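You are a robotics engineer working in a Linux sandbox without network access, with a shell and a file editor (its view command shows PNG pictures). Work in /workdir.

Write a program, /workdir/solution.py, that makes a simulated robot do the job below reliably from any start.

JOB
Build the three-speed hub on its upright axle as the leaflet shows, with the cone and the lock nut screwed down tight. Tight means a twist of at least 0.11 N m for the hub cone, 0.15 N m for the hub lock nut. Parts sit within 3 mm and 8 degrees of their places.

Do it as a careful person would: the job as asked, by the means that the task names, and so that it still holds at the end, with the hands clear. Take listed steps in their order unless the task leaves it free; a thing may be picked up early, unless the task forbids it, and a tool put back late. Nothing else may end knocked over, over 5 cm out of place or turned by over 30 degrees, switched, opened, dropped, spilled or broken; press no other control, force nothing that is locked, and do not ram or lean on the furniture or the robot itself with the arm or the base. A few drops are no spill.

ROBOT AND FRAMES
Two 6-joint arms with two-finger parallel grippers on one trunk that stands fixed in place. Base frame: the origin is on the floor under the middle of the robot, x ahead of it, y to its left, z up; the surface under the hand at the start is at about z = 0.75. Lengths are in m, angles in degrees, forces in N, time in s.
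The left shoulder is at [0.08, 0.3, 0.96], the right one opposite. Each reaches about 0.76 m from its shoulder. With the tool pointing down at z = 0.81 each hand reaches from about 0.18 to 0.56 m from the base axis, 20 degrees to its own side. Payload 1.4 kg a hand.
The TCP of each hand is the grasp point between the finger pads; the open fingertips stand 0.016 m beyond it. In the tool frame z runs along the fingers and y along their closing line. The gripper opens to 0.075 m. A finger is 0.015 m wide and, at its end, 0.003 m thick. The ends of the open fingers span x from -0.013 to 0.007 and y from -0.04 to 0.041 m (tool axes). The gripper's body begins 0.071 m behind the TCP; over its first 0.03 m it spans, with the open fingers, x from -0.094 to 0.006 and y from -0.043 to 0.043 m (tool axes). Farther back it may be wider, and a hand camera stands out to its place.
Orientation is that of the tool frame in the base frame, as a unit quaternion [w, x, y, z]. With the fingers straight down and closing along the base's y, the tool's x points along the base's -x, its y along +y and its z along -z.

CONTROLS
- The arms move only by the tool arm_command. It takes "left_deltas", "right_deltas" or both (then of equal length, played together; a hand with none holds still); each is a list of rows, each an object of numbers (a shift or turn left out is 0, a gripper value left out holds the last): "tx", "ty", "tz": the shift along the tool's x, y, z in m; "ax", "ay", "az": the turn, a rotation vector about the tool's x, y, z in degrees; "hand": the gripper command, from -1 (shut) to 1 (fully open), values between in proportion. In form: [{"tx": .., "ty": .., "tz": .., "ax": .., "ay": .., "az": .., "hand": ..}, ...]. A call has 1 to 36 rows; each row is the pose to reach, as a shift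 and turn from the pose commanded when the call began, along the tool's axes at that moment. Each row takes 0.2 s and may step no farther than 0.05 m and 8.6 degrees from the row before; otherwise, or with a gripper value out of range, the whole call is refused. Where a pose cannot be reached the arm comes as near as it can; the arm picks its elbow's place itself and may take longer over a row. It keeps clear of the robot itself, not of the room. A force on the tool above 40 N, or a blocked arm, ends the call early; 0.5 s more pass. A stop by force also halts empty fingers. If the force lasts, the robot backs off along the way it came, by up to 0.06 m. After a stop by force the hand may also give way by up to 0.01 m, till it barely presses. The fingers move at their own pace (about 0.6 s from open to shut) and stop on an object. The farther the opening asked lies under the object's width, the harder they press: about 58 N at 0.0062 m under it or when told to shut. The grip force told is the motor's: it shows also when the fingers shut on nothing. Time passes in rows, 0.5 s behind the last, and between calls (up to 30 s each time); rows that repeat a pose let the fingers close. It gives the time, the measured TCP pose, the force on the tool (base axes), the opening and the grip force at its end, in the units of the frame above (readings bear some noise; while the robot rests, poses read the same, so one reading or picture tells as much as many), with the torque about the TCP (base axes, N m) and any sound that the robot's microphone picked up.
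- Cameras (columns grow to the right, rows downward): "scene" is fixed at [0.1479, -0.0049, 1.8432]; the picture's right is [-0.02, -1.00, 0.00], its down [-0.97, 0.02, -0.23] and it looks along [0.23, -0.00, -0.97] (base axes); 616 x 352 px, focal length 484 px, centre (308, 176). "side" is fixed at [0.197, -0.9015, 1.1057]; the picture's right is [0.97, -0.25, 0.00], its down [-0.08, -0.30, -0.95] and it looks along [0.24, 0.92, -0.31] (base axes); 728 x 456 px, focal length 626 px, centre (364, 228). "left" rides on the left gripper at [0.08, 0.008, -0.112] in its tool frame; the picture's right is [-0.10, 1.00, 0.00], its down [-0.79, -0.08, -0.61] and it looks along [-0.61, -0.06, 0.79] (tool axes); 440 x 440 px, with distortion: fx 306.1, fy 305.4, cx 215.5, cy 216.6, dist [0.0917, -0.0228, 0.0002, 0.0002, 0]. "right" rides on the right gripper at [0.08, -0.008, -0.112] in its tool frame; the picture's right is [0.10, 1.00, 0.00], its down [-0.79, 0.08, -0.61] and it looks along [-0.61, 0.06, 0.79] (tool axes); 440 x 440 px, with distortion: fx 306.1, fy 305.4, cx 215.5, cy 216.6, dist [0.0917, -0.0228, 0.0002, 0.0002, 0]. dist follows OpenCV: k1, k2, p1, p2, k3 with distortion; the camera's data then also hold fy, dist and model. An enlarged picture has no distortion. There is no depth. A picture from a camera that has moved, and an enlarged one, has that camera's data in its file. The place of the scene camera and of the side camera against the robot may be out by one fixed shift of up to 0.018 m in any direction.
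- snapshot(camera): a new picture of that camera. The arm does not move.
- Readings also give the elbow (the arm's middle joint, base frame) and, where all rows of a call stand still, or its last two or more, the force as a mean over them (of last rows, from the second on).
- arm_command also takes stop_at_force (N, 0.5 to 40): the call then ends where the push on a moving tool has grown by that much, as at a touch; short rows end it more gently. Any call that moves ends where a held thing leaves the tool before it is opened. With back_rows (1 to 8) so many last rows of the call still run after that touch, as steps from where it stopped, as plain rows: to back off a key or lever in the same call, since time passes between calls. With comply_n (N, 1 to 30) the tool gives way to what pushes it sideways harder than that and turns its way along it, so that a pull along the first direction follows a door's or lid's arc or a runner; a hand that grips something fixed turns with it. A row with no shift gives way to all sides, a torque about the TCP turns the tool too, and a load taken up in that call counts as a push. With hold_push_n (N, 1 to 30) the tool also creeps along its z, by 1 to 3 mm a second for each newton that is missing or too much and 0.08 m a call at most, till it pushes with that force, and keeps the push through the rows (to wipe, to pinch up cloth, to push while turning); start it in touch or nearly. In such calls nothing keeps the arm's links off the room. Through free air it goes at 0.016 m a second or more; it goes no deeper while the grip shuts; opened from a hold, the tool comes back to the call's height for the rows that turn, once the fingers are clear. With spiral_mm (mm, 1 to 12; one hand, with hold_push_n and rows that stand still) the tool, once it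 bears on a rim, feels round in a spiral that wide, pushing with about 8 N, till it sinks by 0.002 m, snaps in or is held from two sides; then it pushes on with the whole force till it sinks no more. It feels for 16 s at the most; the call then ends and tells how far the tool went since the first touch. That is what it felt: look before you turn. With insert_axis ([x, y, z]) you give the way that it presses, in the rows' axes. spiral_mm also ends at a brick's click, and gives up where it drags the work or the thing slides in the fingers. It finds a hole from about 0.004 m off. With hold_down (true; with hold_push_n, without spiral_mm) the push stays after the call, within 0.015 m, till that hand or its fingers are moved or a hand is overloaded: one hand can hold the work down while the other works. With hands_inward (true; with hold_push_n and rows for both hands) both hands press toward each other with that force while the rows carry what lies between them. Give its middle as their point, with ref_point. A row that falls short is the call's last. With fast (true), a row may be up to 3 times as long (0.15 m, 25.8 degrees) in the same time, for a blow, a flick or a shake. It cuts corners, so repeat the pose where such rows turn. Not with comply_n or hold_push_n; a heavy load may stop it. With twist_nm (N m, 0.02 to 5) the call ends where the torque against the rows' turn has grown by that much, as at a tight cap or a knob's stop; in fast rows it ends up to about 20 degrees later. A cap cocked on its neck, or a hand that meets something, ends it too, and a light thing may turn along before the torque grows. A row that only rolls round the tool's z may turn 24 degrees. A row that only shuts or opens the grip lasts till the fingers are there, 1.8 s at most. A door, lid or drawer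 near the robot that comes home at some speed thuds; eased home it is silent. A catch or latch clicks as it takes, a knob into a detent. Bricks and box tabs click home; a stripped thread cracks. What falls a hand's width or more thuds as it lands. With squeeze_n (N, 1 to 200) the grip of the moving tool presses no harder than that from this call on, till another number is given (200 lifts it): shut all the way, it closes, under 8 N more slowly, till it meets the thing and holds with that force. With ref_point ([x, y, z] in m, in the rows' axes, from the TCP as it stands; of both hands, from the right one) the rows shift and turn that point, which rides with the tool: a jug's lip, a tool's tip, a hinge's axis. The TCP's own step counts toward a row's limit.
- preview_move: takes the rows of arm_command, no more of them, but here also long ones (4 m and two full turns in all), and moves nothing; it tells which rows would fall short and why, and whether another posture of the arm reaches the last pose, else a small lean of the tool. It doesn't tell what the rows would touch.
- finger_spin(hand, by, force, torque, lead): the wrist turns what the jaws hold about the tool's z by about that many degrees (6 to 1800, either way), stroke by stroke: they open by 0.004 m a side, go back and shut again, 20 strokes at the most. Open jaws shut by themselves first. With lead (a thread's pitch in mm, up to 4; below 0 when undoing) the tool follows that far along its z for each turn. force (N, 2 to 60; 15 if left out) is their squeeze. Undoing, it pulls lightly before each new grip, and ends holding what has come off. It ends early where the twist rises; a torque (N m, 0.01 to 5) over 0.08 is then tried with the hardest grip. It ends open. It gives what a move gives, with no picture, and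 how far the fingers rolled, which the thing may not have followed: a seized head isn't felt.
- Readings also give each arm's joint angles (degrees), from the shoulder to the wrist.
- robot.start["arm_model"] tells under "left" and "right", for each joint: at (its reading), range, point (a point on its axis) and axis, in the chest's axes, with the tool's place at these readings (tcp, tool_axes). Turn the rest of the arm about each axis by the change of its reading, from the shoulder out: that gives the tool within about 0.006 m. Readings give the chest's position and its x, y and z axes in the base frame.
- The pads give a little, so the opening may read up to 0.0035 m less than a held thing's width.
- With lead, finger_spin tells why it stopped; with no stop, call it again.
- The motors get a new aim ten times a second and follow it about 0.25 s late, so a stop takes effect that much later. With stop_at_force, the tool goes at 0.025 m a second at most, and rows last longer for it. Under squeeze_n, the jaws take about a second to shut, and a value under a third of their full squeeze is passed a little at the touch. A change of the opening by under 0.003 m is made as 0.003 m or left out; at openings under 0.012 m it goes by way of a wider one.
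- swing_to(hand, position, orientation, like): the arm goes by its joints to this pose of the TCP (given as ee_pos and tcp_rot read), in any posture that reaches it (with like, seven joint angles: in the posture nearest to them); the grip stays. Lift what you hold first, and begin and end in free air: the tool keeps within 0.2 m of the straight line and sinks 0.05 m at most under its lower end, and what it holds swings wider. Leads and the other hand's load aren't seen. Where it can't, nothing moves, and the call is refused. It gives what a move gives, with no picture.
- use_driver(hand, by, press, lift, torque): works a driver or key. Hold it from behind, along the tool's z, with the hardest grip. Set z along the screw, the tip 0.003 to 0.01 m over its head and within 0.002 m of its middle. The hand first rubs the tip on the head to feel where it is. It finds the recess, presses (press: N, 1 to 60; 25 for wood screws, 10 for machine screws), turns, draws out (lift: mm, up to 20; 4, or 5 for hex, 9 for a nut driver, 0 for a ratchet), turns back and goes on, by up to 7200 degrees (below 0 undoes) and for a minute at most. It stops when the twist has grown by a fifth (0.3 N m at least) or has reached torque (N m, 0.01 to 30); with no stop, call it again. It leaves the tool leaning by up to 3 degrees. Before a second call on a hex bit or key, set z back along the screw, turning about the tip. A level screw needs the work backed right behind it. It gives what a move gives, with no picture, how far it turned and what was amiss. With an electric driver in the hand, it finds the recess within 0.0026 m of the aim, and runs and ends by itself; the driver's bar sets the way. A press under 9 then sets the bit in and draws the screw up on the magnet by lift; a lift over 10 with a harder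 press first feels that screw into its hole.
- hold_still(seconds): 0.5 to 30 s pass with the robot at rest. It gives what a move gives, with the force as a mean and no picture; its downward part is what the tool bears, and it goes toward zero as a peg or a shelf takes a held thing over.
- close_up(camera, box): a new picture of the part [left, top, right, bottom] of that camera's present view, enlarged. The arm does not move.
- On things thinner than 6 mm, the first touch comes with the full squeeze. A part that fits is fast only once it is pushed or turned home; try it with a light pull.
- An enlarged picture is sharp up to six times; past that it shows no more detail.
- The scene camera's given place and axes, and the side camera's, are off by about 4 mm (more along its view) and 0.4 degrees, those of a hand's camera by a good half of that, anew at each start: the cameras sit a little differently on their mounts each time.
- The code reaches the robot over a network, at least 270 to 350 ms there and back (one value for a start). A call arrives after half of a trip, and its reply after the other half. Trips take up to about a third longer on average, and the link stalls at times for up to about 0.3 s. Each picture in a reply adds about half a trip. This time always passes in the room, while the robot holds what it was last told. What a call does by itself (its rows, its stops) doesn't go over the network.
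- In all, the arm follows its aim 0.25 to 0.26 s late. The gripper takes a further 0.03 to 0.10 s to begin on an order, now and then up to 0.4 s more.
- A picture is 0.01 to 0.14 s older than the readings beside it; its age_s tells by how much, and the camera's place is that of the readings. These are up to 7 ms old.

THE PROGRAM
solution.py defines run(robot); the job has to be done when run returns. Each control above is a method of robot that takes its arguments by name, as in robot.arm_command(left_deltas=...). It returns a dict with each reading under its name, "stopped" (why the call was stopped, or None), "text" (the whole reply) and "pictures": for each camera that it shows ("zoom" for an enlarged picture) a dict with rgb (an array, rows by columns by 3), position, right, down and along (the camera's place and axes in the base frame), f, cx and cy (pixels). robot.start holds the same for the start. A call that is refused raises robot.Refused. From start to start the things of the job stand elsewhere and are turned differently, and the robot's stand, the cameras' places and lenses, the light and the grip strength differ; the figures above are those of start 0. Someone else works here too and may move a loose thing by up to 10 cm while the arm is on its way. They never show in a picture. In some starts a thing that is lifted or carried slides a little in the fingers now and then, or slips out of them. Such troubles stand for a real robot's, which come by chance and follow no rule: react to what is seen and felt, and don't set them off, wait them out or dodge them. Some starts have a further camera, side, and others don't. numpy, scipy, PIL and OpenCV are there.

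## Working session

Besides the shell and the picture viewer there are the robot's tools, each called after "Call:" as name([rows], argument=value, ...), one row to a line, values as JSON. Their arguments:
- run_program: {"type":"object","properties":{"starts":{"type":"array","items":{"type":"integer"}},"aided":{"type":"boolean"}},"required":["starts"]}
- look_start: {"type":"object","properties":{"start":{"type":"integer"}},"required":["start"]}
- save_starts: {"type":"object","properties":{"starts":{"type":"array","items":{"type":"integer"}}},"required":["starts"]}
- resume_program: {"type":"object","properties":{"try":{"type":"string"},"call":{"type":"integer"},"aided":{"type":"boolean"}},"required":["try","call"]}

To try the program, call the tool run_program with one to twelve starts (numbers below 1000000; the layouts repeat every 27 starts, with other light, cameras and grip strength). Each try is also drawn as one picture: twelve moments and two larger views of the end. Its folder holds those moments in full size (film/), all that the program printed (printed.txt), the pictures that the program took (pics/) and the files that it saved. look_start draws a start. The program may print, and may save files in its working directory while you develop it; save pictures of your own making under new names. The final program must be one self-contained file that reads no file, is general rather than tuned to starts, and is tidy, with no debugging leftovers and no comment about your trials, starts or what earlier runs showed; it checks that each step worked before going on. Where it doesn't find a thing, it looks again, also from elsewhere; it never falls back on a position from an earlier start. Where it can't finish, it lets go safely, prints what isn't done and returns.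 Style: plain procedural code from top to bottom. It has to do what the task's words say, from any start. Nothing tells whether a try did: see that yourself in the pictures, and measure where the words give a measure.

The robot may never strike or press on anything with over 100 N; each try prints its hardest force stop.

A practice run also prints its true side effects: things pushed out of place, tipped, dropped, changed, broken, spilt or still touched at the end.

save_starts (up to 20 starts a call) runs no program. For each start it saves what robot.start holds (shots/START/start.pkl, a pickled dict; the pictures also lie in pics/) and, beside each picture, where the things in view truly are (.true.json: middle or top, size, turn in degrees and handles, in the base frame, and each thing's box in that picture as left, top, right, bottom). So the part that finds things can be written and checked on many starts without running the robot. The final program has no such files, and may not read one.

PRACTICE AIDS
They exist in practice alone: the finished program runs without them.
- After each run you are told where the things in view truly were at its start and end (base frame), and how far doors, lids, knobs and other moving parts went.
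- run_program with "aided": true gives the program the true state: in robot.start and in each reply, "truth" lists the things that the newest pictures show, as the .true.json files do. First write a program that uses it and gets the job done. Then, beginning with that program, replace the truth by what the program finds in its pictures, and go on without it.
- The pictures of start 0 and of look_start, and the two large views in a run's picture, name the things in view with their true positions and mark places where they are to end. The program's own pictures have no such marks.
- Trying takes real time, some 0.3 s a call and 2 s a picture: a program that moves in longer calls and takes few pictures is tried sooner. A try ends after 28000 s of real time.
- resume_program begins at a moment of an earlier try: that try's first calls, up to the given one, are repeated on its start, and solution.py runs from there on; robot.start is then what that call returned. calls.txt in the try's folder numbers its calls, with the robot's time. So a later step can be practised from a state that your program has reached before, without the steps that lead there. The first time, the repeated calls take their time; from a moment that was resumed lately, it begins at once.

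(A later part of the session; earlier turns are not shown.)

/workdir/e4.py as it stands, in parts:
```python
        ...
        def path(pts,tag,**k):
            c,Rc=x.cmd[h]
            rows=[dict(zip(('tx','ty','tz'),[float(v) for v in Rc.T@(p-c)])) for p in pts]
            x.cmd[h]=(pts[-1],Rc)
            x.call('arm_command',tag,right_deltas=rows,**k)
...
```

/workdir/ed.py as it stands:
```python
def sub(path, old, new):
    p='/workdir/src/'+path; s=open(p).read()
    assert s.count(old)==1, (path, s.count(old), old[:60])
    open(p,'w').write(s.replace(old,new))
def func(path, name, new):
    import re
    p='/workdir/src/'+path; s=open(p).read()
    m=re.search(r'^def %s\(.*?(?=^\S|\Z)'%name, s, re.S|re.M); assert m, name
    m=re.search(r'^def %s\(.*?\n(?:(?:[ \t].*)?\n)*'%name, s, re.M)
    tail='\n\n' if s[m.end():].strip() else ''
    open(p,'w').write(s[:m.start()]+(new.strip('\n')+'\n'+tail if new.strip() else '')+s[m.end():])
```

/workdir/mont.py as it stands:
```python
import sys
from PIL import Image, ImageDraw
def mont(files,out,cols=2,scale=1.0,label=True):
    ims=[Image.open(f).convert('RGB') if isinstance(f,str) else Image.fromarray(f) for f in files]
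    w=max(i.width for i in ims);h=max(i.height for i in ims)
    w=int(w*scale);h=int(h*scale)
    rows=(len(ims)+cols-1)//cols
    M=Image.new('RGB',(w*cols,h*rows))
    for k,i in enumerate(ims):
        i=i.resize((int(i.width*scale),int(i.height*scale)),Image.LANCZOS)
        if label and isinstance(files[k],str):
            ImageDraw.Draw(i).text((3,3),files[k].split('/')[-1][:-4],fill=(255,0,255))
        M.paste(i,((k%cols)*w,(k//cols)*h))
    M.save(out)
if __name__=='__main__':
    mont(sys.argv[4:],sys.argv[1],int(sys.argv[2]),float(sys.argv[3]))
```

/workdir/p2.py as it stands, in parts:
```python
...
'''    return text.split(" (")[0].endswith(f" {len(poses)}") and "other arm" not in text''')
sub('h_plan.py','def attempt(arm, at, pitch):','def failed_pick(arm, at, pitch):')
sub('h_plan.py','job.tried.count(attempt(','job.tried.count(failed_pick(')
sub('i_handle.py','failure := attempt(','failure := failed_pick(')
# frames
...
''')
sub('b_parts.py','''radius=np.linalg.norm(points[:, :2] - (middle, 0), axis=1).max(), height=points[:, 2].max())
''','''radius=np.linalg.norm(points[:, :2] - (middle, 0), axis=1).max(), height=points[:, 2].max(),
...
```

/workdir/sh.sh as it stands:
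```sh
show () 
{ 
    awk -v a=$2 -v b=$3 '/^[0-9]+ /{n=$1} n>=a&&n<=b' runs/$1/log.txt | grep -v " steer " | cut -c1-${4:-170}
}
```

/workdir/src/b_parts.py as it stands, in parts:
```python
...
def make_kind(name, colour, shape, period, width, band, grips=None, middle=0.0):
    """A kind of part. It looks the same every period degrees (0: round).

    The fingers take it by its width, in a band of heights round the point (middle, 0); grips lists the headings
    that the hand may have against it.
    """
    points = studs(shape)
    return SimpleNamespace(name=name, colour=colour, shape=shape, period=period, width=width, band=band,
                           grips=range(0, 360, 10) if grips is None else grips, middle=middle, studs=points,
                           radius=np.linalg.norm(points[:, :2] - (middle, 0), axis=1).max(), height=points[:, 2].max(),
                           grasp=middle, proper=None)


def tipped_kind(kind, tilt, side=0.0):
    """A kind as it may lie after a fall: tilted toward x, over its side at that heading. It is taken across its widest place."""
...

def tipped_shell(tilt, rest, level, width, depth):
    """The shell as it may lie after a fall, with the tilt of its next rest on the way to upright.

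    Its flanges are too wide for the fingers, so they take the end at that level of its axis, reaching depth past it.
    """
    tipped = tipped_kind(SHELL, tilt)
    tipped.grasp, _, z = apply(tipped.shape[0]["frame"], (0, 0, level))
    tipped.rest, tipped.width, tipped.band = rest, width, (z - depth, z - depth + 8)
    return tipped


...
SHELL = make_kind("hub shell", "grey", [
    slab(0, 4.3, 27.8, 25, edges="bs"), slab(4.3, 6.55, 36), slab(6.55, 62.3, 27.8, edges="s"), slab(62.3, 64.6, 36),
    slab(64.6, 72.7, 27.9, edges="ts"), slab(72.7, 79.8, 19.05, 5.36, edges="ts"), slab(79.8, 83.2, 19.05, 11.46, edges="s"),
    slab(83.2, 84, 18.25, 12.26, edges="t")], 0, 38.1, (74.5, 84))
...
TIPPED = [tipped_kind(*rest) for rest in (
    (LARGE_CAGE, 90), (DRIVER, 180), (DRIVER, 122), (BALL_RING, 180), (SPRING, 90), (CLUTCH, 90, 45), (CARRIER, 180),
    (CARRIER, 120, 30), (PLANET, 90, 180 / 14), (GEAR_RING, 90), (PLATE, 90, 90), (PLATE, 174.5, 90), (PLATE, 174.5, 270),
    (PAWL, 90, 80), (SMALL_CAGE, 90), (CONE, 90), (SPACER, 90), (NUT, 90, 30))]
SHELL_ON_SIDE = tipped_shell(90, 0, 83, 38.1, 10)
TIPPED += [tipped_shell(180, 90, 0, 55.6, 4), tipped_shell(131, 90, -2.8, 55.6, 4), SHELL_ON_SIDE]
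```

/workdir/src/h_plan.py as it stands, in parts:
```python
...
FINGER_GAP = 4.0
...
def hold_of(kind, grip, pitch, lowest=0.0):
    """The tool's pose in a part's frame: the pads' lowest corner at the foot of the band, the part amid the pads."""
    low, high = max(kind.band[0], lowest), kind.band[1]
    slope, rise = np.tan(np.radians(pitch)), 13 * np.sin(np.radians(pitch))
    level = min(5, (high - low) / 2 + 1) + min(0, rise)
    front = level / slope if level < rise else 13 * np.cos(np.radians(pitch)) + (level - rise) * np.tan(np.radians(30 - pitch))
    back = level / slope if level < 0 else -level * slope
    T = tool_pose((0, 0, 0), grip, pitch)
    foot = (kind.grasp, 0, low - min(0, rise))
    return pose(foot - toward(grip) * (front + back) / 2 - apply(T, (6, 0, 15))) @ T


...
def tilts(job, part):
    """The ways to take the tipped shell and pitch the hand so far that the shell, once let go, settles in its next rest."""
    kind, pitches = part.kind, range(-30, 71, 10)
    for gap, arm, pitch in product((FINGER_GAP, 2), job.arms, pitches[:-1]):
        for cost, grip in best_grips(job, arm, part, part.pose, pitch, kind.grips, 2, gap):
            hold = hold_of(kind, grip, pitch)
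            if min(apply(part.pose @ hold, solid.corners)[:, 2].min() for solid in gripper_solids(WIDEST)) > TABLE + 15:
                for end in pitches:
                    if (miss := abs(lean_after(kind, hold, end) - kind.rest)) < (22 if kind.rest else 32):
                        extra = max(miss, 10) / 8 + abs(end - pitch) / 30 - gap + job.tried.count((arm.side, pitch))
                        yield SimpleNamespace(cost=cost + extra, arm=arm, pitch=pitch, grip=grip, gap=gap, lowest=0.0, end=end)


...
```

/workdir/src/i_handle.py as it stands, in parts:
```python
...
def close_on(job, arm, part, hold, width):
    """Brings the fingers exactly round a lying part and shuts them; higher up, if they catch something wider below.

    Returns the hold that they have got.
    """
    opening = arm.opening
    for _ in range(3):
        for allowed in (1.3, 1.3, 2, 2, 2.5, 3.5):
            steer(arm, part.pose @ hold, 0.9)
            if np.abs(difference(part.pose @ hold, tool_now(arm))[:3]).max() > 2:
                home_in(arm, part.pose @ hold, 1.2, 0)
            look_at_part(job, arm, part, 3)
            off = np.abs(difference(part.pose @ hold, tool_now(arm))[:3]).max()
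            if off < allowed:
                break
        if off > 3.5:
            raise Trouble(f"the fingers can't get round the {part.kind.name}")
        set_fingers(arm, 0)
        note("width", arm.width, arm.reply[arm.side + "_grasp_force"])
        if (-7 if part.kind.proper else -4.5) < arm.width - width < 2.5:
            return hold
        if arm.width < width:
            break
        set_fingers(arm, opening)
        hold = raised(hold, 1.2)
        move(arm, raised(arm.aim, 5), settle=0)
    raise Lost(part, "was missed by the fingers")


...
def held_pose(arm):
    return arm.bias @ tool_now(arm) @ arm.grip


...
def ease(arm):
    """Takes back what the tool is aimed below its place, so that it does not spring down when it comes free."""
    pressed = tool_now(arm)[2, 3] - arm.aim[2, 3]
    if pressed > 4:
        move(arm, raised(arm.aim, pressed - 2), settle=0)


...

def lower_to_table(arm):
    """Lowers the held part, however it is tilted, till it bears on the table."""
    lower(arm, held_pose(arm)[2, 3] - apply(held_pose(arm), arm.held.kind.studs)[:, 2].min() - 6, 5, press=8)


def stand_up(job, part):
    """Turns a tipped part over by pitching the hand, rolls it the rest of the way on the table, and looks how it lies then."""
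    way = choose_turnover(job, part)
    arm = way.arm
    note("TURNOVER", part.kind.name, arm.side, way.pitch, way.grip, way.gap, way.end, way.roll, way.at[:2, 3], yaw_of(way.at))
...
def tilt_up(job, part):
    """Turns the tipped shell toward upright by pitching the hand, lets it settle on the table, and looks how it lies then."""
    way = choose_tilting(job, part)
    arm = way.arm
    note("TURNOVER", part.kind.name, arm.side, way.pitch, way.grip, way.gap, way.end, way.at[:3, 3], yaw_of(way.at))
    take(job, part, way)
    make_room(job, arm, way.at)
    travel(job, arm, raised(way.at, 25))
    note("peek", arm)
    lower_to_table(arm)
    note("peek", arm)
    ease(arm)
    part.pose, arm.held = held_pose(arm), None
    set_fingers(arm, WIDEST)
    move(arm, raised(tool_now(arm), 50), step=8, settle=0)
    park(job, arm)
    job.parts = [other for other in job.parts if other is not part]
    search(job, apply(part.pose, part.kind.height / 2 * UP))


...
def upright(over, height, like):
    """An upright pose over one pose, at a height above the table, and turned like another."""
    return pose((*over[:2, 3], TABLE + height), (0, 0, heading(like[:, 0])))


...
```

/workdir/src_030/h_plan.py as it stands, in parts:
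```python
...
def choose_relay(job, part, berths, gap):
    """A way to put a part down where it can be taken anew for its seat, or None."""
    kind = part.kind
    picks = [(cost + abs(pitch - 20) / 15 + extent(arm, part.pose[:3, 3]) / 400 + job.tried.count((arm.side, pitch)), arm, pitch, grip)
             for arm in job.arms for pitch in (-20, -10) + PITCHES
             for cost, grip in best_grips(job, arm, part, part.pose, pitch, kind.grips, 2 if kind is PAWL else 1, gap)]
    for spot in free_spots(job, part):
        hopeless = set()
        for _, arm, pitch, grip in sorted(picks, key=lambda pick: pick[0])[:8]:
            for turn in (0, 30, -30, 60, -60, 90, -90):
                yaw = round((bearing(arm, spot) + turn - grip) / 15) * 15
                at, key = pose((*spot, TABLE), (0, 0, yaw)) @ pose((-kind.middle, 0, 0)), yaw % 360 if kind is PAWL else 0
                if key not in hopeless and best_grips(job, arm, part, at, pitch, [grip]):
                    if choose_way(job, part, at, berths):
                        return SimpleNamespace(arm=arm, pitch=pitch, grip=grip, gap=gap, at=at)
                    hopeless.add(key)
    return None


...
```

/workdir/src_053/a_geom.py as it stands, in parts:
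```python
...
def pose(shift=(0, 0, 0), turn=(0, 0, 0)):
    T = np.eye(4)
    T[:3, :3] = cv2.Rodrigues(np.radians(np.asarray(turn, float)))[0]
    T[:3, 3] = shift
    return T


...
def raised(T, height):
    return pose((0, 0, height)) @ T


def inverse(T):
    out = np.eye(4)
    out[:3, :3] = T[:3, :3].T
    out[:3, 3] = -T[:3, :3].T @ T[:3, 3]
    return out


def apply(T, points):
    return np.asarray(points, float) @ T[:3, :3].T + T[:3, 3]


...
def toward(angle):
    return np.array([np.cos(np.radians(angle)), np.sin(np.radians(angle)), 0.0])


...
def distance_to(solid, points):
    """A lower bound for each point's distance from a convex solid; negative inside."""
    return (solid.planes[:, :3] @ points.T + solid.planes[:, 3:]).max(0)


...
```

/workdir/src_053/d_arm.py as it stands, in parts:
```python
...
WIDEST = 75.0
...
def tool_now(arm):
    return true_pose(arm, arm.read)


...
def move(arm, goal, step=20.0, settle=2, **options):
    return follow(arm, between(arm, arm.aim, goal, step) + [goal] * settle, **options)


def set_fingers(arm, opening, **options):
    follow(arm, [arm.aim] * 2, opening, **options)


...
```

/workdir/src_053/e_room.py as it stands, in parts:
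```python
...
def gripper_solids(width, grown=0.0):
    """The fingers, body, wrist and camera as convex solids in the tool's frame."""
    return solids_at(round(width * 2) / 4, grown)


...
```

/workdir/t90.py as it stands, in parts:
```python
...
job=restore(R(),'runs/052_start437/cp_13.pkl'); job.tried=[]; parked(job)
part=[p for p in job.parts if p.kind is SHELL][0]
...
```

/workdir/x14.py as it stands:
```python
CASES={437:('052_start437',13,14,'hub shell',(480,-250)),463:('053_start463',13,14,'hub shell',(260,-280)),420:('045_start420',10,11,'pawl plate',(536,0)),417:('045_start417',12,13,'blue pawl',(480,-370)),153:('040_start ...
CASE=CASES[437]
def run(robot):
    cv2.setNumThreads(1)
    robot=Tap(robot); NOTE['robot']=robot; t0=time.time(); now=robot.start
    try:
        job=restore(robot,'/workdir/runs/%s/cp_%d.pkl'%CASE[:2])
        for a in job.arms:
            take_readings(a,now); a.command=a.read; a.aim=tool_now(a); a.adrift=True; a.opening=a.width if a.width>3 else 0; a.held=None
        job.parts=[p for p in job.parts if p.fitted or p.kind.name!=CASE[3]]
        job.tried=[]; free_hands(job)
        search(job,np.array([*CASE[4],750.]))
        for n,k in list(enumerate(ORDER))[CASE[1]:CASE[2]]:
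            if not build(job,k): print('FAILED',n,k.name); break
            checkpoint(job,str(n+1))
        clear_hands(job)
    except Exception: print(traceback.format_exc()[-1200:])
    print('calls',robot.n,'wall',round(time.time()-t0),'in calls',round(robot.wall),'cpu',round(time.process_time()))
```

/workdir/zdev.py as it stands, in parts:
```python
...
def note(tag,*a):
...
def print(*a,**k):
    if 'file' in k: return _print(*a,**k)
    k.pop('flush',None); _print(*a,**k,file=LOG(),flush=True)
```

View /workdir/runs/054_start437/film.png

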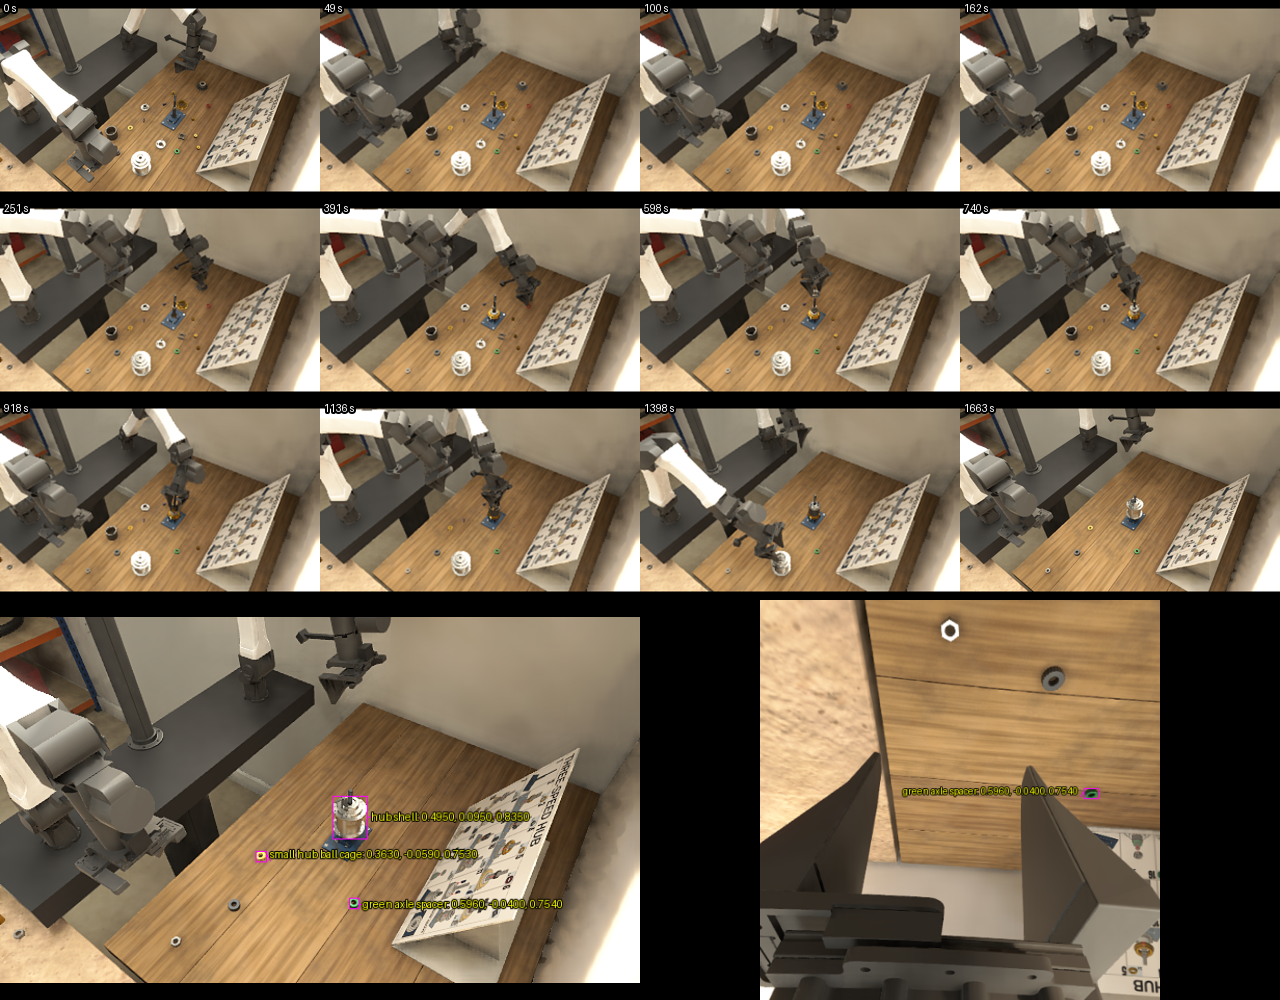

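```bash
cd /workdir; ls runs/054_start437/pics | head -20; python3 mont.py m.png 3 0.7 runs/054_start437/n0956_look.jpg runs/054_start437/n0962_look.jpg $(ls runs/054_start437/pics/*.png | sed -n 4,7p); sed -n '953,972p' runs/054_start437/log.txt | head -0; . ./sh.sh; awk '/^[0-9]+ /{n=$1} n>=953&&n<=964' runs/054_start437/log.txt | cut -c1-200
```

```text
1032_right.json
1032_right.png
1033_zoom.json
1033_zoom.png
1044_zoom.json
1044_zoom.png
1050_zoom.json
1050_zoom.png
1057_right.json
1057_right.png
1058_zoom.json
1058_zoom.png
1067_left.json
1067_left.png
1071_right.json
1071_right.png
1072_zoom.json
1072_zoom.png
1079_zoom.json
1079_zoom.png
953 1428 preview right [275.44 -187.91 791.92] 63.08 30.0 4 every row is in reach
953 1428 TURNOVER tipped hub shell right 60 0 4.0 -20 [318.7 -102.72 805.18] 63.08
956 1442 look right tipped hub shell 0.68 [0.26 0.17 -0.21 -0.31 -0.12 -0.]
957 1444 steer [-1.1 0.9 -6.4] [-0.1 0.7 0.5] [-0.1 0.7 0.5 -0. -0.1 -0.1]
961 1448 steer [-0.3 0.8 -1.] [-0.1 -0.6 -1.1] [-0.9 -0.3 -0.5] [-0.2 -0.4 -0.1 -0.1 0.4 -0.1]
962 1448 look right tipped hub shell 0.66 [0.7 0.48 0.53 -0.23 -0.76 -0.]
963 1451 width 1.8 58.8
Trouble: the tipped hub shell was missed by the fingers.
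964 1453 adrift right False [-10.38 1.05 -13.87 0.22 2.97 0.17]
```

View /workdir/m.png

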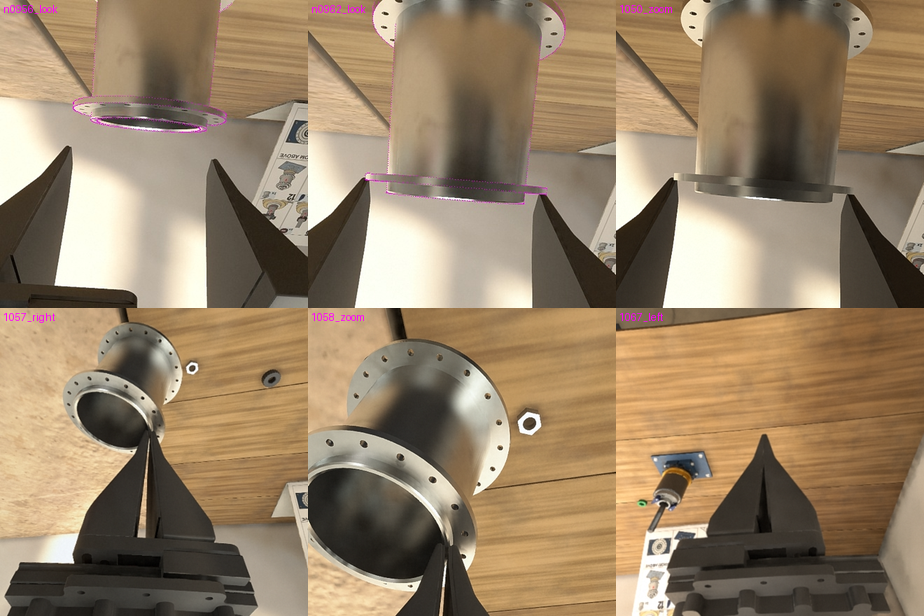

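```bash
cd /workdir; cat > tmp/e.py <<'E'
import sys; sys.path.insert(0,'.')
from ed import *
func('b_parts.py','tipped_shell','''def tipped_shell(tilt, rest, level, aside, width):
    """The shell as it may lie after a fall, with the tilt of its next rest on the way to upright.

    It is too wide for the fingers but at its neck and at the wall of its open end: that level of its axis, and so far aside.
    """
    tipped = tipped_kind(SHELL, tilt)
    tipped.grasp, _, z = apply(tipped.shape[0]["frame"], (0, 0, level))
    tipped.rest, tipped.aside, tipped.width, tipped.band = rest, aside, width, (z - 10, z - 2)
    return tipped
''')
sub('b_parts.py','''SHELL_ON_SIDE = tipped_shell(90, 0, 83, 38.1, 10)
TIPPED += [tipped_shell(180, 90, 0, 55.6, 4), tipped_shell(131, 90, -2.8, 55.6, 4), SHELL_ON_SIDE]''',
'''SHELL_ON_SIDE = tipped_shell(90, 0, 83, 0, 38.1)
TIPPED += [tipped_shell(180, 90, 0, 29, 13), tipped_shell(131, 90, 0, 29, 13), SHELL_ON_SIDE]''')
sub('b_parts.py','grasp=middle, proper=None','grasp=middle, aside=0.0, proper=None')
sub('h_plan.py','foot = (kind.grasp, 0, low - min(0, rise))','foot = (kind.grasp, 0, low - min(0, rise)) + kind.aside * toward(grip + 90)')
sub('i_handle.py','''        if (-7 if part.kind.proper else -4.5) < arm.width - width < 2.5:
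            return hold
        if arm.width < width:
            break
        set_fingers(arm, opening)
''','''        excess = arm.width - width
        if (-7 if part.kind.proper else -4.5) < excess < 2.5:
            return hold
        set_fingers(arm, opening)
        if excess < 0:
            break
''')
E
python3 tmp/e.py; ./mk.sh zdev.py x14.py; cat > t91.py <<'E'
exec(open('t76.py').read().split("if __name__")[0])
k=TIPPED[-3]
S=apply(k.shape[0]['frame'],np.array([[r*np.cos(a),r*np.sin(a),z] for a in np.radians(np.arange(0,360,1)) for r,z in [(25,z) for z in range(0,20)]+[(27.8,z) for z in range(0,20)]+[(36,4.3),(36,6.5),(33,4.3),(30,4.3)]]))
for pitch in (-30,-20,-10,0,30,50,60):
  for aside in (27,28,29):
    k.aside=aside
    H=hold_of(k,0,pitch); L=apply(inverse(H),S); print(pitch,aside,H[:3,3].round(1),end=' ')
    for w in (21,17,13):
        so=gripper_solids(w); print([round(min(distance_to(s,L).min() for s in so[i:i+4]),1) for i in (0,4)],end=' ')
    print()
E
python3 t91.py
```

```text
-30 27 [ 0.7 27.  90.5] [np.float64(1.5), np.float64(-0.1)] [np.float64(-0.5), np.float64(-0.8)] [np.float64(-2.1), np.float64(-1.4)] 
-30 28 [ 0.7 28.  90.5] [np.float64(2.5), np.float64(-0.5)] [np.float64(0.5), np.float64(-1.1)] [np.float64(-1.5), np.float64(-1.8)] 
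-30 29 [ 0.7 29.  90.5] [np.float64(3.5), np.float64(-0.8)] [np.float64(1.5), np.float64(-1.4)] [np.float64(-0.5), np.float64(-2.2)] 
-20 27 [ 0.8 27.  90.5] [np.float64(1.5), np.float64(1.0)] [np.float64(-0.5), np.float64(0.3)] [np.float64(-2.0), np.float64(-0.6)] 
-20 28 [ 0.8 28.  90.5] [np.float64(2.5), np.float64(0.7)] [np.float64(0.5), np.float64(-0.2)] [np.float64(-1.5), np.float64(-1.0)] 
-20 29 [ 0.8 29.  90.5] [np.float64(3.5), np.float64(0.3)] [np.float64(1.5), np.float64(-0.6)] [np.float64(-0.5), np.float64(-1.5)] 
-10 27 [-1. 27. 90.] [np.float64(1.5), np.float64(2.4)] [np.float64(-0.5), np.float64(1.4)] [np.float64(-2.0), np.float64(0.3)] 
-10 28 [-1. 28. 90.] [np.float64(2.5), np.float64(1.9)] [np.float64(0.5), np.float64(0.9)] [np.float64(-1.5), np.float64(-0.2)] 
-10 29 [-1. 29. 90.] [np.float64(3.5), np.float64(1.4)] [np.float64(1.5), np.float64(0.3)] [np.float64(-0.5), np.float64(-0.8)] 
0 27 [-2.7 27.  89. ] [np.float64(1.5), np.float64(3.2)] [np.float64(-0.5), np.float64(2.2)] [np.float64(-1.9), np.float64(1.0)] 
0 28 [-2.7 28.  89. ] [np.float64(2.5), np.float64(2.7)] [np.float64(0.5), np.float64(1.6)] [np.float64(-1.5), np.float64(0.4)] 
0 29 [-2.7 29.  89. ] [np.float64(3.5), np.float64(2.2)] [np.float64(1.5), np.float64(1.0)] [np.float64(-0.5), np.float64(-0.2)] 
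30 27 [-5.9 27.  90. ] [np.float64(1.5), np.float64(4.5)] [np.float64(-0.5), np.float64(3.3)] [np.float64(-1.6), np.float64(2.0)] 
30 28 [-5.9 28.  90. ] [np.float64(2.5), np.float64(3.9)] [np.float64(0.5), np.float64(2.7)] [np.float64(-1.5), np.float64(1.3)] 
30 29 [-5.9 29.  90. ] [np.float64(3.5), np.float64(3.3)] [np.float64(1.5), np.float64(2.0)] [np.float64(-0.5), np.float64(0.7)] 
50 27 [-7.5 27.  88.2] [np.float64(1.5), np.float64(3.0)] [np.float64(-0.5), np.float64(2.1)] [np.float64(-1.7), np.float64(1.2)] 
50 28 [-7.5 28.  88.2] [np.float64(2.5), np.float64(2.6)] [np.float64(0.5), np.float64(1.7)] [np.float64(-1.5), np.float64(0.6)] 
50 29 [-7.5 29.  88.2] [np.float64(3.5), np.float64(2.1)] [np.float64(1.5), np.float64(1.2)] [np.float64(-0.5), np.float64(-0.0)] 
60 27 [-7.8 27.  86.7] [np.float64(1.5), np.float64(1.5)] [np.float64(-0.5), np.float64(0.8)] [np.float64(-1.9), np.float64(-0.0)] 
60 28 [-7.8 28.  86.7] [np.float64(2.5), np.float64(1.1)] [np.float64(0.5), np.float64(0.5)] [np.float64(-1.5), np.float64(-0.4)] 
60 29 [-7.8 29.  86.7] [np.float64(3.5), np.float64(0.8)] [np.float64(1.5), np.float64(-0.0)] [np.float64(-0.5), np.float64(-0.8)] 
```

```bash
cd /workdir; cat > tmp/e.py <<'E'
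import sys; sys.path.insert(0,'.')
from ed import *
sub('b_parts.py','tipped_shell(180, 90, 0, 29, 13), tipped_shell(131, 90, 0, 29, 13)','tipped_shell(180, 90, 0, 28.5, 15.5), tipped_shell(131, 90, 0, 28.5, 15.5)')
sub('h_plan.py','''    kind, pitches = part.kind, range(-30, 71, 10)
    for gap, arm, pitch in product((FINGER_GAP, 2), job.arms, pitches[:-1]):''','''    kind = part.kind
    for gap, arm, pitch in product((FINGER_GAP, 2), job.arms, range(-20, 51, 10)):''')
sub('h_plan.py','for end in pitches:','for end in range(-30, 71, 10):')
E
python3 tmp/e.py; ./mk.sh zdev.py x14.py; python3 t90.py | cut -c1-200 | head -12
```

```text
(423, -301) r 50 > -30 g 0 4.0 [ 270. -102.  804.] t 50 lean 100 0.6s | r 50 > -30 g 180 4.0 [ 296. -228.  844.] t 31 lean 10 0.4s | 
(205, -305) r -20 > 60 g 0 4.0 [388. -43. 799.] t -4 lean 100 0.9s | r 10 > 70 g 0 4.0 [330.  91. 836.] t 0 lean 30 0.6s | 
(300, -100) r -20 > 60 g 40 4.0 [388. -43. 799.] t -4 lean 100 1.5s | r 10 > 70 g 0 4.0 [330.  91. 836.] t 0 lean 30 0.6s | 
(650, -100) r 50 > -30 g 20 4.0 [ 270. -102.  804.] t 50 lean 100 3.6s | r 50 > -30 g 180 4.0 [ 296. -228.  844.] t 31 lean 10 0.3s | 
(400, 250) l 50 > -30 g 350 4.0 [383. 284. 804.] t 52 lean 100 1.0s | l 50 > -30 g 180 4.0 [295. 235. 844.] t 31 lean 10 0.3s | 
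(560, -400) r 50 > -30 g 350 4.0 [ 270. -102.  804.] t 50 lean 100 1.2s | r 50 > -30 g 180 4.0 [ 296. -228.  844.] t 31 lean 10 0.3s | 
0 (480, -260) 0 r 10 > 70 g 0 4.0 [330.  91. 836.] t 0 lean 30 0.2s | 
0 (480, -260) 60 r 0 > 70 g 0 4.0 [326.  85. 837.] t 0 lean 20 0.2s | 
0 (480, -260) 120 r 50 > -30 g 180 4.0 [ 296. -228.  844.] t 31 lean 10 0.3s | 
0 (480, -260) 180 r 50 > -30 g 180 4.0 [ 296. -228.  844.] t 31 lean 10 0.2s | 
0 (480, -260) 240 r 50 > -30 g 180 4.0 [ 296. -228.  844.] t 31 lean 10 0.2s | 
0 (480, -260) 300 r -10 > 70 g 0 4.0 [321.  78. 837.] t 0 lean 10 0.2s | 
```

Call:
resume_program(try="052_start437", call=964)

```text
start 437: the program ran to its end; ended at 1781 s after 224 calls; force stops 0; side effects: none; picture: runs/055_start437/film.png
truly, at the start (base frame, m): large hub ball cage middle [0.405, 0.231, 0.753], turned -96.0 degrees; sprocket driver middle [0.502, 0.363, 0.762], turned 25.0 degrees; brass ball ring middle [0.482, 0.191, 0.756], turned 41.0 degrees; red clutch spring middle [0.592, 0.257, 0.754], turned 117.0 degrees; sliding clutch middle [0.575, 0.034, 0.754], turned -119.0 degrees; planet carrier middle [0.523, -0.051, 0.764], turned -104.0 degrees; toothed gear ring middle [0.324, -0.133, 0.771], turned 124.0 degrees; pawl plate middle [0.345, 0.074, 0.759], turned -72.0 degrees; hub shell middle [0.52, -0.176, 0.792], turned 174.0 degrees; small hub ball cage middle [0.363, -0.059, 0.753], turned 41.0 degrees; green axle spacer middle [0.596, -0.04, 0.754], turned 46.0 degrees; planet gear middle [0.623, 0.068, 0.756], turned -171.0 degrees; planet gear middle [0.661, 0.023, 0.756], turned 0.0 degrees; planet gear middle [0.57, 0.144, 0.756], turned 85.0 degrees; blue pawl middle [0.41, 0.144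, 0.755], turned -39.0 degrees; hub cone middle [0.398, -0.184, 0.755], turned 18.0 degrees
truly, at the end (base frame, m): sprocket driver middle [0.495, 0.095, 0.793], turned -1.0 degrees; brass ball ring middle [0.495, 0.095, 0.795], turned 36.0 degrees; toothed gear ring middle [0.495, 0.095, 0.822], turned 169.0 degrees; pawl plate middle [0.494, 0.094, 0.851], turned -155.0 degrees; hub shell middle [0.495, 0.095, 0.835], turned 80.0 degrees; small hub ball cage middle [0.363, -0.059, 0.753], turned 41.0 degrees; green axle spacer middle [0.596, -0.04, 0.754], turned 46.0 degrees; blue pawl middle [0.483, 0.083, 0.855], turned -155.0 degrees; blue pawl middle [0.506, 0.105, 0.855], turned 31.0 degrees; hub cone middle [0.398, -0.184, 0.755], turned 18.0 degrees; hub lock nut middle [0.359, -0.306, 0.754], turned 99.0 degrees; stabiliser nut middle [0.095, -0.47, 0.754], turned 180.0 degrees
```

```bash
cd /workdir; grep -v " steer " runs/055_start437/log.txt | grep -v preview | cut -c1-170 | head -48; python3 mont.py m.png 4 0.65 $(ls runs/055_start437/n*_{peek,hand,look}.jpg | sort | head -12)
```

```text
941 1425 adrift right True [0. 0. 0. 0. 0. 0.]
944 1428 scan right [290. -300. 1001.] 24 [230. -390. 895. 575.] [array([808., 144., 750.])] 2222
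945 1428 identify tipped hub shell 0.60 | hub shell 0.32 |
945 1428 FOUND tipped hub shell [422.86 -302.47] 0.0 0.6
945 1428 identify sliding clutch 0.18 | lock nut 0.16 |
949 1428 TURNOVER tipped hub shell right 50 0 4.0 -30 [269.55 -101.88 804.06] 93.08
952 1441 look right tipped hub shell 0.66 [0.67 1.16 -0.64 -0.22 -0.4 -0.]
957 1447 look right tipped hub shell 0.63 [0.15 -1.47 0.6 -0.25 -0.27 0.]
959 1449 look right tipped hub shell 0.64 [-0.29 -0.02 -0.03 -0.25 -0.25 0.]
960 1451 width 12.0 58.5
963 1454 hand right tipped hub shell 0.7 [-0.18 -1.87 0.58 -0.41 0.01 0.]
963 1454 adrift right False [-13.82 -0.82 -16.54 -0.07 3.75 -0.27]
965 1461 peek [268.3 -94.5 838.2] [269.6 -101.9 845.7] 11.2 59.5 [-0.3, 0.0, -1.6]
974 1470 lower 24.22 [-0.6 0. 58.1 -1.2] [0.2 -0. 52.9 -1.8] [0.2 0.3 48. -1.2] [0.8 -0.1 42.9 0.8] [0.6 -0.9 37.7 -2.2] [0.5 0.5 32.4 -2.1] [1. -0.4 30.7 -0.8] [0.9 -0.7
974 1470 peek [268.6 -95.2 805.5] [269.6 -101.9 805.7] 11.2 59.3 [0.7, 0.4, 1.8]
982 1484 scan right [225. -257. 1000.] 12 [230. -390. 895. 575.] [array([808., 144., 750.])] 1755
983 1484 identify tipped hub shell 0.62 | tipped hub shell 0.61 |
983 1484 FOUND tipped hub shell [305.55 -105.71] -93.2 0.62
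983 1484 identify 
983 1484 TURNOVER tipped hub shell right 40 180 4.0 -30 [290.85 -233.83 844.88] 47.64
986 1497 look right tipped hub shell 0.69 [1.07 1.22 -0.55 0.07 -0.85 0.07]
989 1502 look right tipped hub shell 0.75 [-0.23 -0.46 -0.55 0.05 -0.17 0.06]
990 1504 width 36.6 59.5
992 1506 hand right tipped hub shell 0.78 [-0.21 1.05 0.33 -0.01 -0.83 0.51]
992 1506 adrift right False [-6.06 -4.19 -7.57 -1.35 1.26 -0.41]
994 1513 peek [295.5 -229.3 869.4] [290.9 -233.8 877.2] 36.6 59.0 [-6.1, -3.2, -2.2]
1002 1521 lower 22.97 [0.1 0.4 48.8 -2.5] [0.5 0. 44.4 -0.7] [-0.1 -0.5 39.4 -4.] [0.6 0. 34.1 -2.1] [-0.2 -0.6 30.2 0.3] [0.1 -0.7 30.1 0.7] [-0.1 -0.9 29.7 4.9]
1002 1521 peek [295.6 -230.2 845.9] [290.9 -233.8 842.2] 36.6 58.8 [-2.2, -0.6, 4.9]
1010 1534 scan right [231. -300. 999.] 12 [230. -390. 895. 575.] [array([808., 144., 750.])] 1814
1011 1534 identify hub shell 0.71 | tipped hub shell 0.34 |
1011 1534 FOUND hub shell [305.02 -211.63] 0.0 0.71
1011 1534 identify 
1013 1534 WAY hub shell right 50 60 4.0 32.76 5.53
1016 1549 look right hub shell 0.73 [1.12 1.58 -1.05 0.21 -0.47 0.]
1019 1552 look right hub shell 0.74 [-0.11 -0.34 0.37 0.07 -0.48 0.]
1020 1555 width 37.2 58.4
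1022 1556 hand right hub shell 0.77 [-0.24 0.47 0.83 0.69 -0.18 0.]
1022 1556 adrift right False [-9.1 -2.65 -8.77 -0.68 2.44 -0.54]
1024 1565 adrift left True [0. 0. 0. 0. 0. 0.]
1028 1570 anchor left stand 0.67 [-0.12 -0.97 -0.9 -0.03 -0.09 -0.16]
1029 1570 hand right hub shell 0.74 [0.09 0.04 -0.03 -0.02 -0.09 0.]
1031 1570 measure [-0.2 -0.2 0. -0.1 0.1 -0. -1.2 1.1 0.6 0.2 -0.1 0.1] [0.74 0. 0.7 0.81]
1031 1570 line up [14.1 11.09 8.51 3.09 -3.44 -0.06]
1034 1575 measure [-0. -0. 0. -0. 0. -0. -2.3 2.4 0.5 0.1 -0.1 -0.1] [0.72 0. 0.68 0.82]
1034 1575 line up [1.89 -1.54 2.36 0.75 -0.52 -0.]
1036 1579 lower 155.9 [0.2 0.2 159.5 -1.7] [0.5 0.2 156.1 -1.3]
1038 1582 lower 116 [-1.2 -1. 121.4 -1.4] [-1.8 -1.6 115.9 -1.4]
1040 1582 measure [0.1 -0.1 -0.2 -0.1 -0. 0. -2.4 2.5 0.5 0.4 -0. -0.1 -0.1 -0.1 0.1 -0. -0.1 -1.5] [0.73 0. 0. 0.68 0. 0.7]
```

View /workdir/m.png

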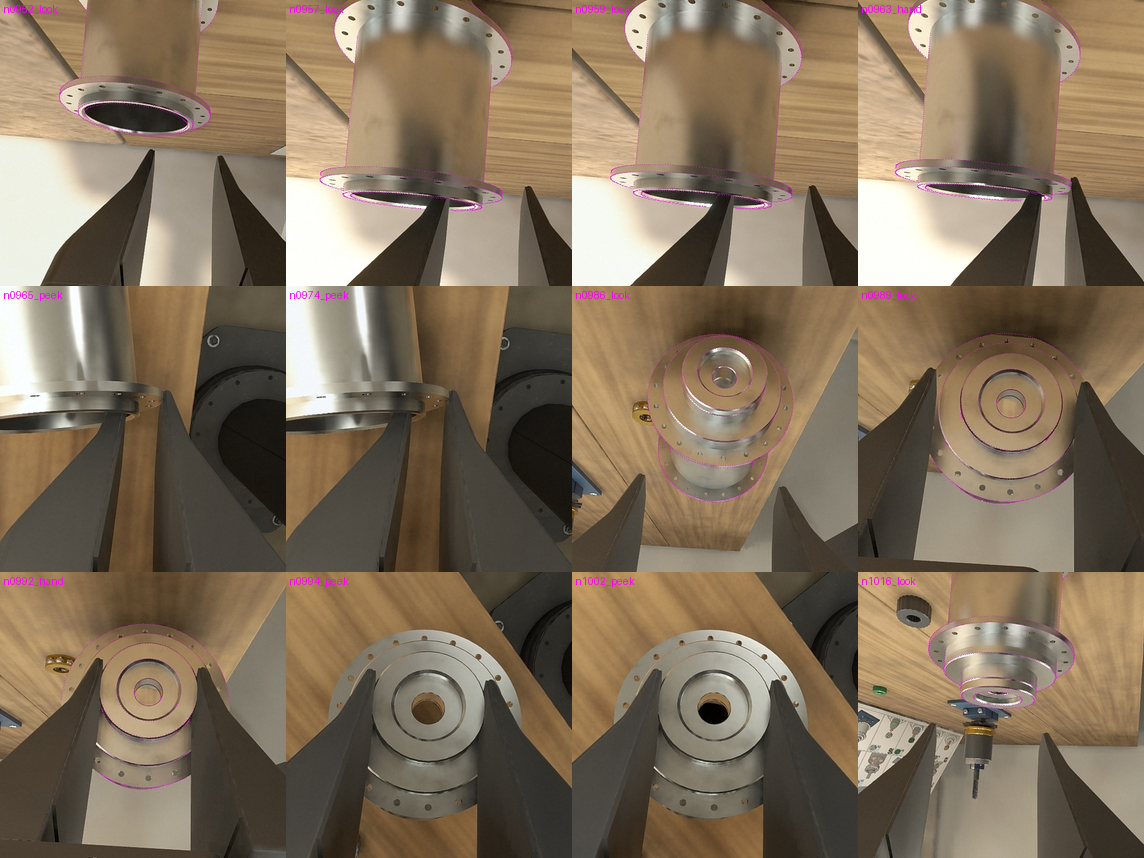

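```bash
cd /workdir; cat > tmp/e.py <<'E'
import sys; sys.path.insert(0,'.')
from ed import *
sub('i_handle.py','''    note("peek", arm)
    lower_to_table(arm)
    note("peek", arm)
    ease(arm)
    part.pose, arm.held = held_pose(arm), None
    set_fingers(arm, WIDEST)
    move(arm, raised(tool_now(arm), 50), step=8, settle=0)
''','''    lower_to_table(arm)
    note("peek", arm)
    ease(arm)
    part.pose, arm.held = held_pose(arm), None
    set_fingers(arm, WIDEST)
    if part.kind.aside:
        move(arm, pose(-25 * (part.pose @ part.kind.shape[0]["frame"])[:3, 2]) @ arm.aim, step=8, settle=0)
    move(arm, raised(tool_now(arm), 50), step=8, settle=0)
''')
E
python3 tmp/e.py; sed -i "s/^CASE=.*/CASE=CASES[463]/" x14.py; ./mk.sh zdev.py x14.py
```

```text
(no output)
```

Call:
resume_program(try="053_start463", call=1276)

```text
start 463: the program ran to its end; ended at 2417 s after 431 calls; force stops 0; side effects: none; picture: runs/056_start463/film.png
truly, at the start (base frame, m): large hub ball cage middle [0.521, -0.019, 0.753], turned -146.0 degrees; sprocket driver middle [0.281, 0.369, 0.762], turned 65.0 degrees; brass ball ring middle [0.4, 0.411, 0.756], turned -141.0 degrees; red clutch spring middle [0.483, 0.205, 0.754], turned -54.0 degrees; sliding clutch middle [0.53, 0.081, 0.754], turned 172.0 degrees; planet carrier middle [0.514, 0.31, 0.764], turned 1.0 degrees; toothed gear ring middle [0.45, -0.027, 0.771], turned -49.0 degrees; pawl plate middle [0.562, 0.217, 0.759], turned 24.0 degrees; hub shell middle [0.371, -0.248, 0.792], turned -91.0 degrees; small hub ball cage middle [0.384, 0.039, 0.753], turned 85.0 degrees; green axle spacer middle [0.305, 0.021, 0.754], turned -109.0 degrees; planet gear middle [0.294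, 0.25, 0.756], turned -77.0 degrees; planet gear middle [0.391, -0.098, 0.756], turned -163.0 degrees; planet gear middle [0.269, 0.303, 0.756], turned 144.0 degrees; blue pawl middle [0.365, 0.172, 0.755], turned -48.0 degrees; blue pawl middle [0.341, 0.206, 0.755], turned -46.0 degrees
truly, at the end (base frame, m): large hub ball cage middle [0.445, 0.095, 0.782], turned 148.0 degrees; sprocket driver middle [0.445, 0.095, 0.793], turned -19.0 degrees; brass ball ring middle [0.444, 0.095, 0.795], turned -132.0 degrees; red clutch spring middle [0.445, 0.095, 0.81], turned -57.0 degrees; sliding clutch middle [0.445, 0.095, 0.819], turned -75.0 degrees; planet carrier middle [0.445, 0.095, 0.836], turned 77.0 degrees; toothed gear ring middle [0.445, 0.095, 0.822], turned -18.0 degrees; pawl plate middle [0.445, 0.095, 0.851], turned -163.0 degrees; hub shell middle [0.445, 0.095, 0.835], turned -108.0 degrees; small hub ball cage middle [0.384, 0.039, 0.753], turned 85.0 degrees; green axle spacer middle [0.305, 0.021, 0.754], turned -109.0 degrees; planet gear middle [0.43, 0.098, 0.837], turned -29.0 degrees; planet gear middle [0.449, 0.081, 0.837], turned -103.0 degrees; planet gear middle [0.454, 0.106, 0.837], turned -63.0 degrees; blue pawl middle [0.431, 0.085, 0.855], turned -164.0 degrees; blue pawl middle [0.457, 0.105, 0.855], turned 17.0 degrees
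```

```bash
cd /workdir; grep -v " steer " runs/056_start463/log.txt | grep -v -E "preview|measure|line up|lower|adrift|wiggle" | cut -c1-150 | head -70; grep -c preview runs/056_start463/log.txt
```

```text
1258 1799 scan right [234. -299. 998.] 0 [170. -395. 875. 575.] [array([752., 99., 750.])] 1924
1259 1799 identify tipped hub shell 0.25 | tipped hub shell 0.20 |
1261 1806 scan right [226. -256. 998.] 0 [170. -395. 875. 575.] [array([752., 99., 750.])] 500
1262 1806 identify tipped hub shell 0.62 | hub shell 0.23 |
1263 1806 identify tipped hub shell 0.68 | hub shell 0.25 |
1263 1806 FOUND tipped hub shell [209.14 -294.81] -0.0 0.68
1263 1806 identify 
1296 1806 TURNOVER tipped hub shell right -20 0 4.0 60 [407.43 -64.33 799.28] 30.02
1299 1832 look right tipped hub shell 0.83 [-2.19 -1.37 2.25 -0.71 -0.43 0.]
1302 1835 look right tipped hub shell 0.79 [-0.23 0.63 -0.06 -0.38 -0.09 -0.]
1303 1837 width 12.5 57.1
1305 1838 hand right tipped hub shell 0.5 [0.46 -0.23 0.55 0.96 -1.08 0.]
1309 1847 peek [405.3 -66.1 824.4] [405.5 -66. 820.8] 10.7 57.2 [-2.8, -1.9, -0.8]
1318 1861 scan right [338. -225. 999.] 24 [170. -395. 875. 575.] [array([752., 99., 750.])] 2095
1319 1861 identify tipped hub shell 0.68 | tipped hub shell 0.36 |
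1319 1861 FOUND tipped hub shell [445.87 -71.87] 23.65 0.68
1319 1861 identify 
1319 1861 TURNOVER tipped hub shell right 10 0 4.0 40 [407.78 -82.19 801.05] 27.83
1322 1873 look right tipped hub shell 0.74 [-0.76 1.14 -0.39 -0.65 -0.34 -1.71]
1333 1891 look right tipped hub shell 0.8 [-0.14 -1.43 -2.11 -0.96 0.73 -1.48]
1341 1903 look right tipped hub shell 0.81 [0.41 -0.41 -0.03 -0.13 0.94 -1.]
1349 1915 look right tipped hub shell 0.79 [0.17 -0.16 -0.2 -0.44 0.88 -0.13]
1357 1928 look right tipped hub shell 0.79 [-0.01 0.61 0.01 0.09 1.1 -0.74]
1365 1940 look right tipped hub shell 0.82 [0.06 0.57 0.18 0.27 1.2 -0.2]
1373 1952 look right tipped hub shell 0.8 [0.07 0.47 0.02 -0.7 0.93 0.15]
Trouble: the fingers can't get round the tipped hub shell.
1376 1959 TURNOVER tipped hub shell right 30 0 4.0 60 [406.15 -83.05 800.18] 27.83
1379 1964 look right tipped hub shell 0.75 [-0.23 1.61 -1.4 -1. 0.29 -3.27]
1385 1972 look right tipped hub shell 0.78 [1.18 0.53 -0.1 -0.28 -0.29 -0.99]
1387 1973 look right tipped hub shell 0.77 [0.14 0.31 -0. 0.8 0.16 -1.17]
1390 1976 look right tipped hub shell 0.78 [-0.92 0.75 -0.07 0.66 0.25 -0.07]
1391 1978 width 12.2 57.0
1394 1981 hand right tipped hub shell 0.58 [5.03 -0.1 2.75 0.16 -1.52 -1.8]
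1398 1987 peek [399.5 -85.2 823.4] [406.1 -83.1 830.3] 10.1 57.2 [1.8, 0.4, -3.3]
1407 2001 scan right [340. -226. 1000.] 24 [170. -395. 875. 575.] [array([752., 99., 750.])] 2193
1408 2001 identify tipped hub shell 0.86 | tipped hub shell 0.33 |
1408 2001 FOUND tipped hub shell [440.12 -105.19] 32.89 0.86
1408 2001 identify 
1408 2001 TURNOVER tipped hub shell right 0 0 4.0 30 [409.07 -81.51 800.95] 27.83
1411 2013 look right tipped hub shell 0.7 [-0.69 2.05 1.06 0.42 1.46 -1.34]
1422 2030 look right tipped hub shell 0.72 [0.68 1.29 -2.49 -0.53 0. -4.07]
1430 2043 look right tipped hub shell 0.72 [-0.24 1.37 -0.35 -0.29 -0.17 -1.54]
1438 2055 look right tipped hub shell 0.74 [0.23 0.87 0.16 -0.86 0.34 -0.05]
1446 2067 look right tipped hub shell 0.73 [-0.02 1.09 -0.02 -0.76 0.25 -0.29]
1454 2080 look right tipped hub shell 0.73 [-0.12 0.96 0.16 -0.64 0.49 -0.67]
1462 2092 look right tipped hub shell 0.73 [0.4 0.78 0.05 -0.25 0.01 -2.05]
Trouble: the fingers can't get round the tipped hub shell.
1466 2100 TURNOVER tipped hub shell right 20 0 4.0 50 [406.42 -82.91 800.55] 27.83
1469 2104 look right tipped hub shell 0.74 [-0.5 7.21 -0.96 -2.03 -0.72 -6.14]
1475 2112 look right tipped hub shell 0.83 [-0.28 -0.38 -0.48 -0.76 0.71 -4.42]
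1478 2114 look right tipped hub shell 0.79 [-0.35 1.72 -0.14 -0.4 0.66 0.17]
1481 2117 look right tipped hub shell 0.78 [0.17 -0.04 0.33 0.57 0.92 -1.11]
1482 2118 width 0.0 43.6
Trouble: the tipped hub shell was missed by the fingers.
1490 2130 scan right [340. -227. 999.] 12 [170. -395. 875. 575.] [array([752., 99., 750.])] 2243
1491 2130 identify tipped hub shell 0.53 | tipped hub shell 0.49 |
1491 2130 FOUND tipped hub shell [450.21 -70.61] -7.85 0.53
1491 2130 identify 
1491 2130 TURNOVER tipped hub shell left 30 0 4.0 60 [414.43 302.38 800.18] -4.12
1497 2148 look left tipped hub shell 0.81 [-0.66 -0.69 -1.1 -1.08 0.88 -0.96]
1501 2153 look left tipped hub shell 0.75 [2.07 1.71 0.15 0.02 -0.11 0.06]
1503 2155 look left tipped hub shell 0.74 [0.42 1.08 -0.28 0.43 -0.14 -0.29]
1504 2157 width 11.6 56.9
1507 2160 hand left tipped hub shell 0.67 [-22.55 4.42 -10.12 1.26 18.85 4.44]
Trouble: the tipped hub shell does not sit right in the fingers.
1516 2172 look left tipped hub shell 0.14 [3.39 2.11 0.27 -2.82 -0.88 -0.46]
Trouble: the tipped hub shell is not where it lay.
1521 2183 scan right [340. -227. 999.] 24 [170. -395. 875. 575.] [array([752., 99., 750.])] 2159
1522 2183 identify tipped hub shell 0.19 | lock nut 0.19 |
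1523 2183 identify tipped hub shell 0.51 | tipped hub shell 0.26 |
50
```

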